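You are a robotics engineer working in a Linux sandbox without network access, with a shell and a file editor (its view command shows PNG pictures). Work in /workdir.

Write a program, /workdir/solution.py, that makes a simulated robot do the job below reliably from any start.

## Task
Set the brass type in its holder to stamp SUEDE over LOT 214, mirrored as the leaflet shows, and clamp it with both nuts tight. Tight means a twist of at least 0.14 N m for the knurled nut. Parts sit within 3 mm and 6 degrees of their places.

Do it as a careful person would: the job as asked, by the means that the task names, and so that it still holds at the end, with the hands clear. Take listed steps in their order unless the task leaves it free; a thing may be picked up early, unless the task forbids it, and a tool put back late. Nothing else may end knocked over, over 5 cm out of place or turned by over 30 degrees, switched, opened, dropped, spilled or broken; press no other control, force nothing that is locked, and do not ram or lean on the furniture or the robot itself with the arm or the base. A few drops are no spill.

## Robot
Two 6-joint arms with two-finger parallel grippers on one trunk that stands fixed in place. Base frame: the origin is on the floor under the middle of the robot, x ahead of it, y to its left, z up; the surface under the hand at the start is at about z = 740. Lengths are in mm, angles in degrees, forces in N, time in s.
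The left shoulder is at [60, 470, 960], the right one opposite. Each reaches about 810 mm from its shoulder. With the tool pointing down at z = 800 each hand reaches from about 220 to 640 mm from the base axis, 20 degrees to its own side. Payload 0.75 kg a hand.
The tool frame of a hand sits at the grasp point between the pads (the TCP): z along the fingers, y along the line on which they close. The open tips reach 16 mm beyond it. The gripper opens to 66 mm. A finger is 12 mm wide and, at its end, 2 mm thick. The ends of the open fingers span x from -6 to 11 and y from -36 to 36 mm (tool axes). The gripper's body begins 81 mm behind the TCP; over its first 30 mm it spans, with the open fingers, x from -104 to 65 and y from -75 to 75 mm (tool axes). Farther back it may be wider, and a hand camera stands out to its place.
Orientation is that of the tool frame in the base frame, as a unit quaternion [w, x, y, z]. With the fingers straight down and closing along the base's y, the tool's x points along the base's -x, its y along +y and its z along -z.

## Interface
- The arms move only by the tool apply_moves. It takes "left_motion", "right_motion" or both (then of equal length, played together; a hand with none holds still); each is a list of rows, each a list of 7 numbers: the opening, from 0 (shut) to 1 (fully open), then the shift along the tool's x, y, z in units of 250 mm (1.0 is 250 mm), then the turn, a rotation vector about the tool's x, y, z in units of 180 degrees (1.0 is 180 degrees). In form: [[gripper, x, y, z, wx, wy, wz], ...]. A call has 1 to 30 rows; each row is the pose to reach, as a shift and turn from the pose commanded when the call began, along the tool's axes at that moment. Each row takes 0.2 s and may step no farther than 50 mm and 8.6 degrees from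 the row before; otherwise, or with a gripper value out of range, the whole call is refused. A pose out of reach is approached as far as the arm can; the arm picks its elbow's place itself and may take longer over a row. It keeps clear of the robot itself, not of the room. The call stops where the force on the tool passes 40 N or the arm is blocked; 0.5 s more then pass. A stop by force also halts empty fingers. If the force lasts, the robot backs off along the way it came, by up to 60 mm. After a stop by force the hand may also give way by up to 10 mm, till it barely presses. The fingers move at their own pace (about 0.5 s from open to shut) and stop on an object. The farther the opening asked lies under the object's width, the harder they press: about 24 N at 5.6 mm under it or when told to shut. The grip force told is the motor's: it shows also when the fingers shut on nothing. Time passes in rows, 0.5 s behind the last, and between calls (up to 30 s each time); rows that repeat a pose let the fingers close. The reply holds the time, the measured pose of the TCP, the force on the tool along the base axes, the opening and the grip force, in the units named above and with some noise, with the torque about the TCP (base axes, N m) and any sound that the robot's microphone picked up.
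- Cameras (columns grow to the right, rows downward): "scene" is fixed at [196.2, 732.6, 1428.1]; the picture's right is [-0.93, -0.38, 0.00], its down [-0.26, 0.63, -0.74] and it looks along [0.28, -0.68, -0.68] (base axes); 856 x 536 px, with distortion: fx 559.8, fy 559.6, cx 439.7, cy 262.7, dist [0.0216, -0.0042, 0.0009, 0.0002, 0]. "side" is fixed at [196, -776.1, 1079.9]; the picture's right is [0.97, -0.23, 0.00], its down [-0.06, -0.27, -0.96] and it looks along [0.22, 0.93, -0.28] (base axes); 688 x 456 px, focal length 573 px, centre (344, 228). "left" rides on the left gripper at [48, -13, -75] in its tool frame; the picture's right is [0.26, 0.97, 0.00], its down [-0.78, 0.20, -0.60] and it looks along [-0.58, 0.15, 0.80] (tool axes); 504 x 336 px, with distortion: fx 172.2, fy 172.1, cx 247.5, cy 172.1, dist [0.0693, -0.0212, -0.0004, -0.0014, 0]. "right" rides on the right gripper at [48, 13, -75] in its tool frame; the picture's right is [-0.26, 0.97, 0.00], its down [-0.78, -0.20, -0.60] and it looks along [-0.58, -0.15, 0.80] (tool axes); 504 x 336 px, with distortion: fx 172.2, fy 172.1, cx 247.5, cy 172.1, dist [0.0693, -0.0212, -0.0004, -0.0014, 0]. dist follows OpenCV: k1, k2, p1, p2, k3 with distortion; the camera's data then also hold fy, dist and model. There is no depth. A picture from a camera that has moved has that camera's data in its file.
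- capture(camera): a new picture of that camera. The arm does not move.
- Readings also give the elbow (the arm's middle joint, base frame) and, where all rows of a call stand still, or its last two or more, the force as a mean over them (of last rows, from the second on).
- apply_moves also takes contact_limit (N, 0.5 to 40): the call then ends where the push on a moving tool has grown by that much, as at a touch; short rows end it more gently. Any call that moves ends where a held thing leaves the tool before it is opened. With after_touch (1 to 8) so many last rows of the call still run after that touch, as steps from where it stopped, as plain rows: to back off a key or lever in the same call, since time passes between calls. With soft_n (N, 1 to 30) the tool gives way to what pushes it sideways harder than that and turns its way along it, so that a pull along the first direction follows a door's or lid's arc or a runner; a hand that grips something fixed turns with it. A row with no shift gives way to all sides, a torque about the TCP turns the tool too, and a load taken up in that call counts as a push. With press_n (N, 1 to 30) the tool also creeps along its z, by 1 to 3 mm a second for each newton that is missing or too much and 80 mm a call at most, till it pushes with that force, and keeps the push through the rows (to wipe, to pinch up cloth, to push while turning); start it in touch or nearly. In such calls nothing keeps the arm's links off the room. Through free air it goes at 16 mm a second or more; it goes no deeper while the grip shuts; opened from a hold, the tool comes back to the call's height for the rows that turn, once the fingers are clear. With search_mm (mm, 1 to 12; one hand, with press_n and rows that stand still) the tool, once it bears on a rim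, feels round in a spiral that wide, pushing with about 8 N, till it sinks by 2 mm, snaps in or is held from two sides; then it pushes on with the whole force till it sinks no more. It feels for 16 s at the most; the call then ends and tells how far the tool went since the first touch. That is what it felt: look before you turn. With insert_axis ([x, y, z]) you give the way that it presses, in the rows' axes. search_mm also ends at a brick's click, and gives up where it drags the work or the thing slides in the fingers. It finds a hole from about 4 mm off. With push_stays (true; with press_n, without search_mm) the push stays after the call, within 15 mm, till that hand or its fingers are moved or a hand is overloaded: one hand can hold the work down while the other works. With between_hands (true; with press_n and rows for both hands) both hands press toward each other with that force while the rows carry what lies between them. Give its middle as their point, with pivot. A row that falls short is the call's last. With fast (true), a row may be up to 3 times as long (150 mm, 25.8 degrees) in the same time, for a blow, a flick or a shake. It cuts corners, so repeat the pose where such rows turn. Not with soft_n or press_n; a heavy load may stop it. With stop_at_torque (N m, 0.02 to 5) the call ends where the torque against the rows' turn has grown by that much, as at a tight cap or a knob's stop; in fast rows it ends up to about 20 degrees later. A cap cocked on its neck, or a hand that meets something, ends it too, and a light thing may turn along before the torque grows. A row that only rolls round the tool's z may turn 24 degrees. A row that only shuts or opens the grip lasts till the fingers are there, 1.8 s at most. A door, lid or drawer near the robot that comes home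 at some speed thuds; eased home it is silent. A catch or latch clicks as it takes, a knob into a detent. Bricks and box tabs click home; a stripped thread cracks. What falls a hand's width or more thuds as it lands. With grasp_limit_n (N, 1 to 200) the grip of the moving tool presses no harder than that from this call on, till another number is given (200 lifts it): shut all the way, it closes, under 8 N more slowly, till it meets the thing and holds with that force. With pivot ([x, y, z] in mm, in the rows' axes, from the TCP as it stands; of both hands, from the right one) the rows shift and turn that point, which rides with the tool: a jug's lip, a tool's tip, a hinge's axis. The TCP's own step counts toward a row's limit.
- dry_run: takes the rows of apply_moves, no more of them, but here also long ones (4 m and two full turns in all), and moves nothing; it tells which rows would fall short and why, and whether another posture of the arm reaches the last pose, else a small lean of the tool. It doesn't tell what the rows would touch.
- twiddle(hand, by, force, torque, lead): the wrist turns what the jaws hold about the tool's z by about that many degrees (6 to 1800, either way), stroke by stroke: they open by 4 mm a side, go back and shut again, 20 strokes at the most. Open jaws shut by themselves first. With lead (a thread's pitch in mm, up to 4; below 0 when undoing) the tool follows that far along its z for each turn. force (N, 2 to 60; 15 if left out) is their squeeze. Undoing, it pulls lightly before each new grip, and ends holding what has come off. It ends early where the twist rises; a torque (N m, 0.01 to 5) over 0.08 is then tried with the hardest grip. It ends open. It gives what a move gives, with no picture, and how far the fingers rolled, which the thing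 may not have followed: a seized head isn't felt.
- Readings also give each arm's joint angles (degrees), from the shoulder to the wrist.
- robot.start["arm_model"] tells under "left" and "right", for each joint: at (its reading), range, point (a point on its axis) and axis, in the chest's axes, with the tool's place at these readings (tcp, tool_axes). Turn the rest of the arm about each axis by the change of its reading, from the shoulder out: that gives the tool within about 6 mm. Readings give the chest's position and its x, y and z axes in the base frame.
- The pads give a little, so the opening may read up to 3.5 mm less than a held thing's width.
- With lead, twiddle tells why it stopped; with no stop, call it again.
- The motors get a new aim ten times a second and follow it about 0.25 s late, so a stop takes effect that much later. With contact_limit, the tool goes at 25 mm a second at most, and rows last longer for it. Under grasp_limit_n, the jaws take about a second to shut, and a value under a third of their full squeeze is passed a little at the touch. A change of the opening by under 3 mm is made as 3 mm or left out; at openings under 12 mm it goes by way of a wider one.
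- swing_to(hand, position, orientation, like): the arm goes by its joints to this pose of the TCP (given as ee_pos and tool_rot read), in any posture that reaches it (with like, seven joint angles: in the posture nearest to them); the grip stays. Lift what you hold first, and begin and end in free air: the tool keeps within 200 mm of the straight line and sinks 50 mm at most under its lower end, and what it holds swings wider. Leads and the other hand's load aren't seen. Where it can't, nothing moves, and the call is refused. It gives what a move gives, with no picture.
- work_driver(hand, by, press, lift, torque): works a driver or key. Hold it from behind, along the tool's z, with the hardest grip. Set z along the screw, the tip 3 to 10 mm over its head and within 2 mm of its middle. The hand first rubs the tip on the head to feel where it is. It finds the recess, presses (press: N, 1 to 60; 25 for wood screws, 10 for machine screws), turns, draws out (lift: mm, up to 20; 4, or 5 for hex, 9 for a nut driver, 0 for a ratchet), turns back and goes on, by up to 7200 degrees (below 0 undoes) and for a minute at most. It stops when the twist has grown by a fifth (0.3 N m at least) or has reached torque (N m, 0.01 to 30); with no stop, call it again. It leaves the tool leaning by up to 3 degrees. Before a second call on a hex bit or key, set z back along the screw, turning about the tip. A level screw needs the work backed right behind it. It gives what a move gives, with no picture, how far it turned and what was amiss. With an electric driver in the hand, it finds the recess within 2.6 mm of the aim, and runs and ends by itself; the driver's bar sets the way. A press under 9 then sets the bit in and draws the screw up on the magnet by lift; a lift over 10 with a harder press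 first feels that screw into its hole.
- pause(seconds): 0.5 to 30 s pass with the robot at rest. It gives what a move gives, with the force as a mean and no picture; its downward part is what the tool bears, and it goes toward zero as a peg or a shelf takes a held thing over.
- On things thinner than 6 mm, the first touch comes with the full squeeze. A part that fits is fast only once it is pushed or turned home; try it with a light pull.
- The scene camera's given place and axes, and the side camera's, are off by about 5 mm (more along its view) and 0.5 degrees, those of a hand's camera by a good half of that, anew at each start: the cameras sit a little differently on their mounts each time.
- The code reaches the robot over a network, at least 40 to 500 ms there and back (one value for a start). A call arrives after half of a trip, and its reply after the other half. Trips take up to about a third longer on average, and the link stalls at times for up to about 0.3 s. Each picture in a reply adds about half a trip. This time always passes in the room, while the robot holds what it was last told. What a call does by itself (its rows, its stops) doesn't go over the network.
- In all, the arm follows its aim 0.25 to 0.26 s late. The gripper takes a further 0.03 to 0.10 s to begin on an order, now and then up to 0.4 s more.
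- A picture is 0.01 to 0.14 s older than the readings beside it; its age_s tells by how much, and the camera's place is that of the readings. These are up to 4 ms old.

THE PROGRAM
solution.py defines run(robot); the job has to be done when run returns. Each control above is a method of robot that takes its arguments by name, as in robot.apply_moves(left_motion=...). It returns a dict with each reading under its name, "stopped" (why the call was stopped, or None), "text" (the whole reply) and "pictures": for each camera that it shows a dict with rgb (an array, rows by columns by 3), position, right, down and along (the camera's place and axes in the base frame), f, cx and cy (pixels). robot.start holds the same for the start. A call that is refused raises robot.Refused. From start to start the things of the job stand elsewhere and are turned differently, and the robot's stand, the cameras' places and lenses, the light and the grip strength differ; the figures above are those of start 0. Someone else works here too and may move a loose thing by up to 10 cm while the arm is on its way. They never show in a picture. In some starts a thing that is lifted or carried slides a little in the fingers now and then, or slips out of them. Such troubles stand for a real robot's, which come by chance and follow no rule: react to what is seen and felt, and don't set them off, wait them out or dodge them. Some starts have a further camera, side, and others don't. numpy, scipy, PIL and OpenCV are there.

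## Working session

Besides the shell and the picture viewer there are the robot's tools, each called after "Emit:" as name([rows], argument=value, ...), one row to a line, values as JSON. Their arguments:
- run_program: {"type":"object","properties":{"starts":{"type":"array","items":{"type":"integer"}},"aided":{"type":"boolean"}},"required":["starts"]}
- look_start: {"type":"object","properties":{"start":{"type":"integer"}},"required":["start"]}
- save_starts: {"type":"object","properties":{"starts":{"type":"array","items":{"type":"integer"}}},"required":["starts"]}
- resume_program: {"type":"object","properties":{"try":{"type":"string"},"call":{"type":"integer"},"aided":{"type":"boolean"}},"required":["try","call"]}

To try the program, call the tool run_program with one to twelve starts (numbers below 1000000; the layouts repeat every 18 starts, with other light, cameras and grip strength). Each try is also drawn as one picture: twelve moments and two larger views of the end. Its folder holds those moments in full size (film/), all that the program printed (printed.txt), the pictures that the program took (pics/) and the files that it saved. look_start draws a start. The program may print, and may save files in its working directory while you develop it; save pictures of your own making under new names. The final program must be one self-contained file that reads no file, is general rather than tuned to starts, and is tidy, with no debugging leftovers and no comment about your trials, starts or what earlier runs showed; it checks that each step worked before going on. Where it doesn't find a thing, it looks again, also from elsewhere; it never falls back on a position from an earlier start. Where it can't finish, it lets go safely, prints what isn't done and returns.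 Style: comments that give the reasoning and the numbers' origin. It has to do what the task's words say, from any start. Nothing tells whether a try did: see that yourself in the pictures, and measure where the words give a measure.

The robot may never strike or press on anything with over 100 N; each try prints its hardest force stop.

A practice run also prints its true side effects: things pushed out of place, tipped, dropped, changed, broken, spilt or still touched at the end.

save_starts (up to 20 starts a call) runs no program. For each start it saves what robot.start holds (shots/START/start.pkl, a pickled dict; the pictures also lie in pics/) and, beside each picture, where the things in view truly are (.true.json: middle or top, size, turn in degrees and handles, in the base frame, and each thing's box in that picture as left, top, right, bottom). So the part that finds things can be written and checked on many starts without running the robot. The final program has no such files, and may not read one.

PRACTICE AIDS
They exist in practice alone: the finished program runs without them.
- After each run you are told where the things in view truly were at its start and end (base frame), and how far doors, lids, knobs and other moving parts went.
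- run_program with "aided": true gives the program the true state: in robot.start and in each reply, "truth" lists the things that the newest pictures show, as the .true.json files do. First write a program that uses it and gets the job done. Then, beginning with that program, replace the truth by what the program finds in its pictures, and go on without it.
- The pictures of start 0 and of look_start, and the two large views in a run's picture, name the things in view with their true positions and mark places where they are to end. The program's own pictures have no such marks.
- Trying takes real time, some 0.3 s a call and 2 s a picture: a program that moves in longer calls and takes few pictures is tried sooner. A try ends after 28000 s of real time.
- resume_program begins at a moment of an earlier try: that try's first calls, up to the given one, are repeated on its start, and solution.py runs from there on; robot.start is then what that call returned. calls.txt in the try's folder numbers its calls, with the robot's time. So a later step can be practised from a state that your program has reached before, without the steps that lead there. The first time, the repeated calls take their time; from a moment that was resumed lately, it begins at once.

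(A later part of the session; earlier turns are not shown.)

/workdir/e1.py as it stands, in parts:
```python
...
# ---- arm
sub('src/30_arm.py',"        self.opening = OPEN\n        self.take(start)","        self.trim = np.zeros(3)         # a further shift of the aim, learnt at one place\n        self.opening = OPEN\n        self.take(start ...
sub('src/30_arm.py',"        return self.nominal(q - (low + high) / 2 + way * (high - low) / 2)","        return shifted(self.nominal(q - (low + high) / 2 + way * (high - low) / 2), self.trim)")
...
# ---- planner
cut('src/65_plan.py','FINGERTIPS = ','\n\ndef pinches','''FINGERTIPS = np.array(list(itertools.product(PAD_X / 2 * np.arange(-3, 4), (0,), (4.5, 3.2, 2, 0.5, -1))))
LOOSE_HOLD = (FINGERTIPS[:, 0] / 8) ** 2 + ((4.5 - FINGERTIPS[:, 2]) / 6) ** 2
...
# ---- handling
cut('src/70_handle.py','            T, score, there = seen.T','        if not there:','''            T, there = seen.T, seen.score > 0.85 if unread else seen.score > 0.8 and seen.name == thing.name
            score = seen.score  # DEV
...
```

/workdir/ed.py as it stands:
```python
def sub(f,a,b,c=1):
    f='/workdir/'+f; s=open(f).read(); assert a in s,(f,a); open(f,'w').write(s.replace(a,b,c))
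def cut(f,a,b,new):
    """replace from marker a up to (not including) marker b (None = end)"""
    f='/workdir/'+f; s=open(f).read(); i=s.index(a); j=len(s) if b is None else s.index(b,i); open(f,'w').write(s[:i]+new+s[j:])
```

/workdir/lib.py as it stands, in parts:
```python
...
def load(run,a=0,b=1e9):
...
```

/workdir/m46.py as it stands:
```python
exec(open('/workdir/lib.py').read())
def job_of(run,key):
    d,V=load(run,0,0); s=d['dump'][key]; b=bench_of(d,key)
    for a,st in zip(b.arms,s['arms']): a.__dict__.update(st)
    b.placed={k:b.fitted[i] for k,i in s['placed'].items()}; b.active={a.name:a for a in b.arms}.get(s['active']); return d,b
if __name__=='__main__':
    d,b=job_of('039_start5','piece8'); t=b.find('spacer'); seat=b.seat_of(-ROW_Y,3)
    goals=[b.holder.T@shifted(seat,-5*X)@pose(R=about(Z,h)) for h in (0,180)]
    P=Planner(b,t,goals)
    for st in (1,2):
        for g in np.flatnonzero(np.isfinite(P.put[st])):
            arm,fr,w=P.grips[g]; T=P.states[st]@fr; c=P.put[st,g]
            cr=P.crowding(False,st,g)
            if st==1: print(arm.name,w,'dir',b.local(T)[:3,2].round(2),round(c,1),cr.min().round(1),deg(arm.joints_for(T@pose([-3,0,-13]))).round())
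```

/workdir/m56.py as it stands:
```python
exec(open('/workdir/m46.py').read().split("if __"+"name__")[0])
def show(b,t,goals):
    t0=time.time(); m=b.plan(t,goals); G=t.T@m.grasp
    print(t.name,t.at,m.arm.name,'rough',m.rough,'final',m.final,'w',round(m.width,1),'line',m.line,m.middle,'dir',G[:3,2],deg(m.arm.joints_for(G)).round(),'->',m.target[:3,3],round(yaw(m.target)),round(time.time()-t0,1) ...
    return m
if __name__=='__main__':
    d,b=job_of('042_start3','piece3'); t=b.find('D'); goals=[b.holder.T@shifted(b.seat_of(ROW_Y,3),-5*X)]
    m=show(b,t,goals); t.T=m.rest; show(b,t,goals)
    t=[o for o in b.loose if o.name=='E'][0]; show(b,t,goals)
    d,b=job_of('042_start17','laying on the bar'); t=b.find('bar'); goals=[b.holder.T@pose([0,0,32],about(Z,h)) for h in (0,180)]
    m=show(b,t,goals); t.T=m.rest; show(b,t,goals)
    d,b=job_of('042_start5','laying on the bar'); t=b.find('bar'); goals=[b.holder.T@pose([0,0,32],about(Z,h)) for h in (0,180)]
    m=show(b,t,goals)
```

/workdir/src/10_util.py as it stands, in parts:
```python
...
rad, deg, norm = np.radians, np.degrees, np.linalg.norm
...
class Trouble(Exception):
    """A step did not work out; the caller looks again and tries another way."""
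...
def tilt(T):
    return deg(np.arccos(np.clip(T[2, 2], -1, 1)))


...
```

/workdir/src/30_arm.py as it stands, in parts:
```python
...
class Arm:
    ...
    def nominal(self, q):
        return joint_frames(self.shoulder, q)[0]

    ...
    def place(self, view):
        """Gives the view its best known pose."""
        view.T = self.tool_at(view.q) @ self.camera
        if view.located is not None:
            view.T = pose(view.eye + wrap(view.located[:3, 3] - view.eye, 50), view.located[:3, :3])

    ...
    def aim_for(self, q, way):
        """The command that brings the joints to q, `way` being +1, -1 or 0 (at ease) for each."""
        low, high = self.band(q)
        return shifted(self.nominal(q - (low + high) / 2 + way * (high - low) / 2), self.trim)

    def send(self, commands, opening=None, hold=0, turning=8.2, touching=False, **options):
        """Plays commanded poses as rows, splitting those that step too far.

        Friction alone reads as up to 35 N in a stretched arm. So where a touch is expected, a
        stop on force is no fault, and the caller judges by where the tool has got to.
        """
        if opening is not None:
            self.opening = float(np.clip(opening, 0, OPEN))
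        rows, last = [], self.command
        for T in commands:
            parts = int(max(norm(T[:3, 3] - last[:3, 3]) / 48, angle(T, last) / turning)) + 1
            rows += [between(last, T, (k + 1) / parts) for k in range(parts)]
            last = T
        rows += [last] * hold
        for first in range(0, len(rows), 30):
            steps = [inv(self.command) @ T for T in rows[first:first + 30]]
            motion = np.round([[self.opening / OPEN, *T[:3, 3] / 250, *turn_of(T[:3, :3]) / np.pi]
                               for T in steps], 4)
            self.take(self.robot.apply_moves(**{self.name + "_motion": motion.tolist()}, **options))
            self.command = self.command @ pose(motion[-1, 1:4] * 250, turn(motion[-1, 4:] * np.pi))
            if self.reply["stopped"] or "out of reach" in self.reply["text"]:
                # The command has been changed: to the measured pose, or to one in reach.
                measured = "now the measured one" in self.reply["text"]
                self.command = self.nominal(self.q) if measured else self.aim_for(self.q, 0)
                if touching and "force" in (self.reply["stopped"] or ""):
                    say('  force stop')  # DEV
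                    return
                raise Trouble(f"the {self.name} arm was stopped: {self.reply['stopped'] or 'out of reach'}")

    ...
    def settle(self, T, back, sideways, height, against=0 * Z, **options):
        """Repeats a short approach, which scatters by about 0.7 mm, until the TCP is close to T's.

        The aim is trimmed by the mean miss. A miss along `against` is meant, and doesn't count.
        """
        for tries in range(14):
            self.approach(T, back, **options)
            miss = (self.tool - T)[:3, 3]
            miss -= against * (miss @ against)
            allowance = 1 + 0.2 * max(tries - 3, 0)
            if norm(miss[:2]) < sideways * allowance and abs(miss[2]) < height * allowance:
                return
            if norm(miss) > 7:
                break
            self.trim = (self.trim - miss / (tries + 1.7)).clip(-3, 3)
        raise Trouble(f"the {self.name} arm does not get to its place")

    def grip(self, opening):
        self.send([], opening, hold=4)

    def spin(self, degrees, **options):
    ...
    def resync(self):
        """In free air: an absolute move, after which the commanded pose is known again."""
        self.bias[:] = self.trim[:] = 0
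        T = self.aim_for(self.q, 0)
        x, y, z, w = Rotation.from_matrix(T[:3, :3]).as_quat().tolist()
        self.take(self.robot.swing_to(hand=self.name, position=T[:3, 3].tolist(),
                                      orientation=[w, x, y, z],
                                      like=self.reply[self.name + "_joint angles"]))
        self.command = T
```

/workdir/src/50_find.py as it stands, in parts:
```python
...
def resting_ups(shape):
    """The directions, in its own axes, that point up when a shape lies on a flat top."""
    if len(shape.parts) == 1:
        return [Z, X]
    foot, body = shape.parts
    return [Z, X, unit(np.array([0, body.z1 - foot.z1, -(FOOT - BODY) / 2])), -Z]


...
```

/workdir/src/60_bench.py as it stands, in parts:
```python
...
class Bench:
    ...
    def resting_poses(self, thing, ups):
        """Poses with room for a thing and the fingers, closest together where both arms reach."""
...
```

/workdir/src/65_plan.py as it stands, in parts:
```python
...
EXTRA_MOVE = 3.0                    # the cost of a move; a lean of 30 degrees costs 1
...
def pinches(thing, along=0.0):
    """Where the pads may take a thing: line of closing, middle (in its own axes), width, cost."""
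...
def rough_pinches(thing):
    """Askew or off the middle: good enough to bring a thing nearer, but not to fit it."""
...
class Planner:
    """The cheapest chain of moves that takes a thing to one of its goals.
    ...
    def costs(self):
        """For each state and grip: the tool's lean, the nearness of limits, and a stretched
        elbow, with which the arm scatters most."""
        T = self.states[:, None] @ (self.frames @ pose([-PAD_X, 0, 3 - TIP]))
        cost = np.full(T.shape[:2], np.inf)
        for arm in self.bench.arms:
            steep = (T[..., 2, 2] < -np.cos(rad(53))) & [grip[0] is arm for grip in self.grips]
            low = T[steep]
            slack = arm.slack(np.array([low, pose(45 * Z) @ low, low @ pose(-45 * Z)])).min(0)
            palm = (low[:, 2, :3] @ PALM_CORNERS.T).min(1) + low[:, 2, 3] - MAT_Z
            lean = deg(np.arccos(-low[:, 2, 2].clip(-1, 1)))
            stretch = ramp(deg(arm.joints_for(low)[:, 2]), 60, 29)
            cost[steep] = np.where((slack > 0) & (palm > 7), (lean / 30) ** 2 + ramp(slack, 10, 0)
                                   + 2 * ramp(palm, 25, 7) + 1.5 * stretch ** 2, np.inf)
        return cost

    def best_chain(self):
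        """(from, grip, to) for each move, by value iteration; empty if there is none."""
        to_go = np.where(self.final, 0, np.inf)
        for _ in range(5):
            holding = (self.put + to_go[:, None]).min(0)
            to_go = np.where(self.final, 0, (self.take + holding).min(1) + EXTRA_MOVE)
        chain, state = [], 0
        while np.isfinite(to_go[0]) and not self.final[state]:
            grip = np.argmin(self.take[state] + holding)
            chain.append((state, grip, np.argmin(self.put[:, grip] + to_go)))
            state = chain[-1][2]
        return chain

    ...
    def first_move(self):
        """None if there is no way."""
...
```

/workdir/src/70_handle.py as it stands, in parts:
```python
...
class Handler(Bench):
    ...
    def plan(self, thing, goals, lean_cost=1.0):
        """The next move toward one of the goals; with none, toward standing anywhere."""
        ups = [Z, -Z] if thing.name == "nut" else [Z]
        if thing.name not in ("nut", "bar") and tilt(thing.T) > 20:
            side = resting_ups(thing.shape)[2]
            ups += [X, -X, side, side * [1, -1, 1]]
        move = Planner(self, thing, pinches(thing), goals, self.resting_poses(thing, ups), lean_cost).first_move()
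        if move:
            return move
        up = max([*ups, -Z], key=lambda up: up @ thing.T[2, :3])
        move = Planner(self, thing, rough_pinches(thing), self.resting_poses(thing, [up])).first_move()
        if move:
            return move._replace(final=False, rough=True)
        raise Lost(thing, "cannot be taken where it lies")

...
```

```bash
cd /workdir && python3 - <<'EOF'
from ed import *
f='src/70_handle.py'
sub(f,'''        move = Planner(self, thing, rough_pinches(thing), self.resting_poses(thing, [up])).first_move()
''','''        near = [T for T in self.resting_poses(thing, [up])      # in reach of an upright hand
                if any(norm(T[:2, 3] - arm.shoulder[:2]) < 550 for arm in self.arms)]
        move = Planner(self, thing, rough_pinches(thing), near).first_move() if near else None
''')
EOF
python3 m56.py; sed -n '/\[14[0-9] /,/\[152 /p;/\[28[0-9] /,/\[295 /p;/\[32[0-9] /,/\[329 /p' runs/042_start5/say.txt | cut -c1-150
```

```text
D [677.04 207.15 753.01] left rough True final False w 23.6 line [ 0.24 -0.95 -0.21] [0.  0.  2.7] dir [ 0.35 -0.39 -0.85] [ -17.   65.   44.  -20.   46. -115.] -> [424.11 164.48 763.  ] 0 3.3 s
D [424.11 164.48 763.  ] left rough False final True w 16.0 line [ 0. -1.  0.] [0.  0.  2.7] dir [ 0.38  0.   -0.92] [-45.  33. 105.  35.  30. 107.] -> [488.11  14.29 768.42] -82 0.2 s
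E [655.18 259.47 752.88] left rough False final False w 19.0 line [-1.  0.  0.] [0.  0.  2.7] dir [ 0.67  0.24 -0.71] [-28.  56.  68.  62.  38. -93.] -> [432.11 212.48 765.35] 0 0.8 s
bar [638.91  53.78 758.28] left rough True final False w 20.8 line [ 0.    0.91 -0.42] [35.  0.  0.] dir [ 0.34 -0.52 -0.78] [-26.  68.  40. -28.  42. -88.] -> [ 434.78 -144.19  751.21] 90 0.6 s
bar [ 434.78 -144.19  742.5 ] right rough False final False w 20.6 line [0. 1. 0.] [0. 0. 0.] dir [-0.   -0.13 -0.99] [ 42.  52.  65.  -3.  68. -43.] -> [378.78  -0.19 742.5 ] -90 0.3 s
bar [572.82  14.28 758.29] left rough False final True w 21.2 line [ 0.    0.98 -0.17] [0. 0. 0.] dir [ 0.2  -0.48 -0.85] [ -37.   68.   37.  -16.   48. -121.] -> [475.19  -4.95 799.16] 91 0.3 s
[140 323s]   slide [-1.38  0.6  -0.52  0.58  1.63  0.53] 0.65
[140 323s]   load E [-0.47  0.02  0.02] [-0.14 -0.14  0.26] 0.65 gap 15.2 true[0.74 0.34 0.65] yaw -1 tilt 0/1
[140 323s]   holder [0.18 0.04] -0.06 0.65 [True]
[142 326s]   slide [0.18 0.6  0.76 0.59 1.73 0.58] 0.6
[142 326s]   load E [ 0.05  0.03 -0.  ] [-0.14 -0.07  0.25] 0.6 gap 15.2 true[0.75 0.37 0.07] yaw -1 tilt 0/0
[142 326s]   holder [-0.14 -0.1 ] 0.02 0.61 [True]
[144 330s]   over [-6.63  0.54  9.87] down [-2.87  1.4   8.  ] trim [0. 0. 0.]
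[148 339s]   over [-6.55  0.5   9.76] down [-3.25  0.78  7.08] trim [-0.3  -0.57 -0.1 ]
[150 343s]   over [-5.74 -0.86  9.63] down [-4.21  0.29  3.92] trim [-0.3  -0.57 -0.1 ]
[151 345s]   slid [0.66 0.73 0.55]
[152 346s] TROUBLE the left arm was stopped: stopped in row 1 (left hand): the force on the tool passed its limit at 40 N (the readings are from after
[282 614s]   grasp E left lean 15 width 16.0 gap 15.2 final True [0.93 0.26 0.8 ]
[283 614s]   load E [ 0.54  0.02 -0.01] [-0.07  0.02  0.03] 0.57 gap 15.2 true[0.52 0.12 0.09] yaw 0 tilt 0/0
[286 620s]   slide [-0.37  0.66 -0.15  0.67  0.12  0.67] 0.67
[286 620s]   load E [-0.03  0.03 -0.03] [-0.05 -0.01 -0.05] 0.67 gap 15.2 true[ 0.37 -0.17 -0.63] yaw -0 tilt 0/0
[286 620s]   holder [ 0.05 -0.08] 0.01 0.62 [True]
[288 624s]   slide [-0.31  0.68 -0.14  0.68  0.17  0.68] 0.68
[288 624s]   load E [-0.04  0.03 -0.03] [-0.04 -0.05  0.01] 0.68 gap 15.2 true[ 0.18 -0.06 -0.2 ] yaw 0 tilt 0/0
[288 624s]   holder [-0.12  0.11] 0.05 0.61 [True]
[292 633s]   over [-0.19  0.41 10.03] down [0.64 1.49 7.17] trim [0.79 0.01 1.01]
[294 637s]   force stop
[294 637s]   over [0.02 1.12 9.28] down [0.52 1.81 7.59] trim [0.79 0.01 1.01]
[295 639s] TROUBLE the left arm does not get to its place
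[320 688s]   slide [-0.14  0.67 -0.01  0.66  0.26  0.66] 0.67
[320 688s]   load E [-0.04  0.01 -0.  ] [-0.02 -0.13 -0.03] 0.67 gap 15.2 true[0.37 0.13 0.53] yaw -0 tilt 0/0
[320 688s]   holder [-0.11  0.01] 0.04 0.6 [True]
[322 692s]   over [0.01 0.49 8.98] down [0.27 1.18 7.97] trim [0. 0. 0.]
[328 706s]   force stop
[328 706s]   over [ 0.14  0.85 10.11] down [0.42 1.01 7.5 ] trim [-0.62 -0.01  0.03]
[329 708s] TROUBLE the left arm does not get to its place
```

```bash
cd /workdir && python3 - <<'EOF'
import pickle,glob,numpy as np
np.set_printoptions(precision=1,suppress=True,linewidth=170)
d=pickle.load(open('runs/042_start5/log.pkl','rb'))
for k in [*range(149,154),*range(290,297),*range(326,330)]:
    n,kw,r=d['log'][k]
    if n=='apply_moves': m=np.array(kw['left_motion']); print(k,len(m),m[-1,1:4]*250,r['left_ee_pos'],r['left_wrist_force'],r['left_joint angles'],r['left_finger_gap'],(r['stopped'] or '')[:16])
EOF
```

```text
149 8 [ 1.   1.3 -7.8] [506.1, 21.3, 785.3] [-21.1, 17.5, 2.0] [41.3, 60.0, 0.0, 46.6, 14.4, 58.1, 125.1] 15.2 
150 5 [-0.9 -0.1  7.7] [507.1, 19.8, 779.5] [-2.9, 2.4, 3.6] [41.3, 60.9, 0.0, 46.1, 14.7, 57.6, 124.8] 15.2 
151 6 [6.3 1.2 6.6] [507.9, 14.9, 776.1] [-27.1, 25.4, 8.7] [41.6, 63.0, 0.0, 42.3, 14.3, 59.6, 125.7] 15.2 
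152 4 [0. 0. 0.] [507.8, 14.2, 776.1] [13.6, -12.5, 1.0] [41.6, 63.4, 0.0, 41.5, 14.4, 60.2, 125.7] 15.9 stopped in row 1
153 5 [ 14.2 -10.9 -61.5] [513.0, 23.0, 822.2] [22.0, -19.3, -5.5] [40.6, 56.7, 0.0, 46.2, 14.9, 60.2, 124.5] 22.9 
290 8 [ 0.2 -1.2 -0.8] [509.5, 55.0, 786.8] [-19.7, 18.8, 0.9] [40.5, 58.5, 0.0, 47.9, 7.6, 63.2, 127.2] 15.2 
291 8 [ 0.   0.3 -0.1] [508.9, 55.3, 787.2] [-13.3, 12.1, 1.2] [40.6, 58.3, 0.0, 48.2, 7.4, 63.1, 127.5] 15.2 
292 6 [ 2.5 -0.3  8.3] [510.0, 54.5, 784.3] [-27.8, 25.3, 10.8] [40.6, 59.1, 0.0, 47.0, 7.4, 63.6, 127.5] 15.2 
293 8 [-2.2 -0.4 -8.2] [509.6, 55.1, 786.4] [-21.1, 19.6, 1.5] [40.5, 58.4, 0.0, 48.0, 7.5, 63.1, 127.1] 15.2 
294 6 [ 2.3 -0.4  8.3] [510.4, 54.6, 784.7] [8.9, -6.4, 3.2] [40.5, 59.2, 0.0, 46.8, 7.4, 63.9, 127.4] 15.2 stopped in row 6
295 8 [  6.8  -1.1 -11. ] [511.3, 50.9, 803.5] [-19.5, 17.2, 1.3] [40.7, 56.5, 0.0, 48.6, 7.5, 62.6, 127.6] 15.2 
296 6 [ 13.1  -9.2 -41.1] [513.8, 47.8, 832.6] [-4.7, 3.5, -2.5] [40.8, 54.3, 0.0, 47.4, 7.5, 64.6, 127.9] 15.2 
326 8 [-0.1 -0.1  0.2] [508.5, 56.0, 787.0] [-20.4, 17.1, 1.9] [40.5, 57.8, 0.0, 49.2, 7.6, 62.3, 127.2] 15.2 
327 8 [-0.  -0.2  0. ] [509.4, 56.0, 787.1] [-19.1, 17.2, 1.3] [40.5, 57.9, 0.0, 48.9, 7.5, 62.4, 127.0] 15.2 
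328 6 [1.9 0.7 8.3] [509.6, 55.7, 784.5] [12.2, -9.3, 5.3] [40.5, 58.5, 0.0, 48.3, 7.4, 62.7, 127.1] 15.2 stopped in row 6
329 8 [  7.7  -1.5 -10.8] [515.1, 55.8, 802.6] [-21.6, 21.5, 1.3] [40.1, 56.6, 0.0, 48.6, 7.5, 62.7, 127.0] 15.2 
```

```bash
cd /workdir && python3 - <<'EOF'
from ed import *
f='src/30_arm.py'
sub(f,'''                measured = "now the measured one" in self.reply["text"]
                self.command = self.nominal(self.q) if measured else self.aim_for(self.q, 0)
''','''                self.forget_drift()
                measured = "now the measured one" in self.reply["text"]
                self.command = self.nominal(self.q) if measured else self.aim_for(self.q, 0)
''')
sub(f,'''    def send(self, commands''','''    def forget_drift(self):
        """The robot's own record of the command drifts from ours, and the learnt corrections
        take that up. Whenever the command is set anew, their common part no longer holds."""
        self.bias, self.trim = self.bias - self.bias.mean(0), np.zeros(3)

    def send(self, commands''')
sub(f,'''        self.bias[:] = self.trim[:] = 0
''','''        self.forget_drift()
''')
sub(f,'''            if norm(miss) > 7:''','''            if norm(miss) > 9:''')
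sub(f,'''.clip(-3, 3)''','''.clip(-5, 5)''')
sub(f,'''        self.send([], opening, hold=4)
''','''        for _ in range(3):              # a stop on force halts the fingers too
            self.send([], opening, hold=4, touching=True)
            if not self.reply["stopped"]:
                return
        raise Trouble(f"the {self.name} hand is jammed")
''')
f='src/65_plan.py'
sub(f,'[:, 2]), 60, 29)','[:, 2]), 65, 29)')
sub(f,'1.5 * stretch ** 2','2 * stretch ** 2')
cut(f,'''    def best_chain(self''','''        chain, state = [], 0''','''    def to_go(self):
        """The cost from each state to a goal, and from holding each grip; by value iteration."""
        to_go = np.where(self.final, 0, np.inf)
        for _ in range(5):
            holding = (self.put + to_go[:, None]).min(0)
            to_go = np.where(self.final, 0, (self.take + holding).min(1) + EXTRA_MOVE)
        return to_go, holding

    def best_chain(self):
        """(from, grip, to) for each move; empty if there is none."""
        to_go, holding = self.to_go()
''')
f='src/70_handle.py'
cut(f,'''        ups = [Z, -Z] if''','''        if move:
            return move._replace''','''        ups = [Z, -Z] if thing.name == "nut" or tilt(thing.T) > 135 else [Z]
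        if thing.name not in ("nut", "bar") and tilt(thing.T) > 20:
            side = resting_ups(thing.shape)[2]
            ups += [X, -X, side, side * [1, -1, 1]]
        rests = np.reshape(self.resting_poses(thing, ups), (-1, 4, 4))
        planner = Planner(self, thing, pinches(thing), goals, rests, lean_cost)
        move = planner.first_move()
        if move:
            return move
        # No square grip can take it: it is first hauled, lying as it does, to a better place.
        up = max(ups, key=lambda up: up @ thing.T[2, :3])
        to_go = np.where(rests[:, 2, :3] @ up > 0.99, planner.to_go()[0][1 + len(goals):], np.inf)
        best = [rests[k] for k in np.argsort(to_go)[:50] if np.isfinite(to_go[k])]
        move = best and Planner(self, thing, rough_pinches(thing), best).first_move()
''')
EOF
python3 m56.py;  python3 - <<'EOF'
import pickle,glob,numpy as np
np.set_printoptions(precision=2,suppress=True,linewidth=170)
for r in ('042_start17','042_start5'):
    d=pickle.load(open(f'/workdir/runs/{r}/log.pkl','rb'))
    F=[f for f in d['dump']['follow'] if f['arm']=='left']
    for f in F[10::28]: print(f['call'],np.degrees(f['bias'].mean(0)),np.degrees(f['bias'][1]-f['bias'][0]))
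EOF
```

```text
D [677.04 207.15 753.01] left rough True final False w 23.6 line [ 0.24 -0.95 -0.21] [0.  0.  2.7] dir [ 0.35 -0.39 -0.85] [ -17.   65.   44.  -20.   46. -115.] -> [424.11 164.48 763.  ] 0 2.3 s
D [424.11 164.48 763.  ] left rough False final True w 16.0 line [ 0. -1.  0.] [0.  0.  2.7] dir [ 0.38  0.   -0.92] [-45.  33. 105.  35.  30. 107.] -> [488.11  14.29 768.42] -82 0.2 s
E [655.18 259.47 752.88] left rough False final False w 19.0 line [-1.  0.  0.] [0.  0.  2.7] dir [ 0.67  0.24 -0.71] [-28.  56.  68.  62.  38. -93.] -> [432.11 212.48 765.35] 0 0.9 s
bar [638.91  53.78 758.28] left rough True final False w 20.8 line [ 0.    0.91 -0.42] [35.  0.  0.] dir [ 0.34 -0.52 -0.78] [-26.  68.  40. -28.  42. -88.] -> [682.78 367.81 751.21] 180 0.8 s
bar [682.78 367.81 742.5 ] left rough False final True w 20.6 line [0. 1. 0.] [0. 0. 0.] dir [ 0.5  -0.   -0.87] [ -9.  57.  62.   9.  32. 167.] -> [479.48  63.22 795.4 ] 92 0.3 s
bar [572.82  14.28 758.29] left rough False final True w 21.2 line [ 0.    0.98 -0.17] [0. 0. 0.] dir [ 0.2  -0.48 -0.85] [ -37.   68.   37.  -16.   48. -121.] -> [475.19  -4.95 799.16] 91 0.3 s
45 [ 0.01 -0.09 -0.05  0.08 -0.01  0.09] [ 0.01 -0.01  0.12  0.07  0.01  0.13]
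141 [ 0.08 -0.04  0.09 -0.11 -0.16  0.16] [-0.11 -0.08 -0.07 -0.   -0.15  0.12]
191 [ 0.06 -0.14  0.28 -0.   -0.22  0.27] [-0.03 -0.03  0.05  0.2  -0.07  0.16]
250 [ 0.05  0.08 -0.   -0.    0.02  0.23] [-0.05 -0.05  0.15  0.25 -0.01  0.16]
325 [-0.   -0.03  0.06  0.08  0.07  0.02] [ 0.    0.03  0.08  0.11 -0.03  0.23]
385 [ 0.02 -0.2   0.27 -0.01 -0.15  0.1 ] [-0.08  0.13  0.59  0.06  0.2   0.22]
431 [-0.02 -0.4   0.45 -0.13 -0.33  0.16] [-0.07  0.05  0.6   0.17  0.54  0.16]
492 [-0.04 -0.1   0.14  0.03 -0.03  0.15] [-0.01  0.01  0.12  0.19  0.01  0.06]
44 [-0.07  0.02 -0.1   0.01  0.13  0.06] [ 0.02  0.09  0.11 -0.01  0.14  0.15]
134 [-0.08 -0.04  0.16  0.13  0.   -0.06] [ 0.08  0.21 -0.01 -0.04  0.08  0.12]
178 [ 0.05  0.06 -0.17 -0.05  0.12  0.13] [ 0.01  0.11 -0.08 -0.03 -0.08 -0.08]
226 [ 0.01  0.09 -0.    0.06  0.05  0.08] [-0.02  0.05  0.07  0.04  0.14 -0.09]
312 [ 0.    0.   -0.05 -0.11  0.01  0.08] [-0.01  0.05 -0.07  0.04 -0.05  0.02]
355 [-0.04 -0.12  0.24 -0.   -0.18 -0.01] [-0.01  0.25 -0.15  0.03 -0.21  0.02]
422 [-0.06  0.03 -0.01  0.12  0.04 -0.15] [-0.04  0.03  0.43  0.24  0.13  0.27]
460 [-0.01 -0.12  0.12  0.05 -0.12 -0.07] [0.01 0.21 0.51 0.22 0.3  0.23]
560 [-0.01 -0.11  0.17 -0.05 -0.01  0.06] [-0.    0.18  0.11  0.11  0.03  0.31]
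605 [-0.01 -0.23  0.24 -0.05 -0.12  0.13] [-0.04  0.21 -0.19  0.04  0.03  0.24]
875 [ 0.02 -0.07  0.13  0.09 -0.13 -0.02] [-0.09  0.28 -0.09  0.04 -0.22  0.06]
```

```bash
cd /workdir && wc -l src/*.py && ls runs | tail -30
```

```text
    93 src/10_util.py
   200 src/20_camera.py
    43 src/25_hand.py
   337 src/30_arm.py
   180 src/40_shapes.py
    56 src/45_fit.py
   204 src/50_find.py
    86 src/55_layout.py
   358 src/60_bench.py
   190 src/65_plan.py
   217 src/70_handle.py
   379 src/80_job.py
    79 src/dev.py
  2422 total
036_start0
036_start1
036_start17
036_start2
036_start3
036_start5
036_start6
036_start8
037_start2
038_start7
039_start0
039_start17
039_start2
039_start5
040_start21
040_start24
040_start26
040_start27
040_start28
040_start29
041_start18
041_start30
041_start31
041_start32
041_start33
041_start34
042_start1
042_start17
042_start3
042_start5
```

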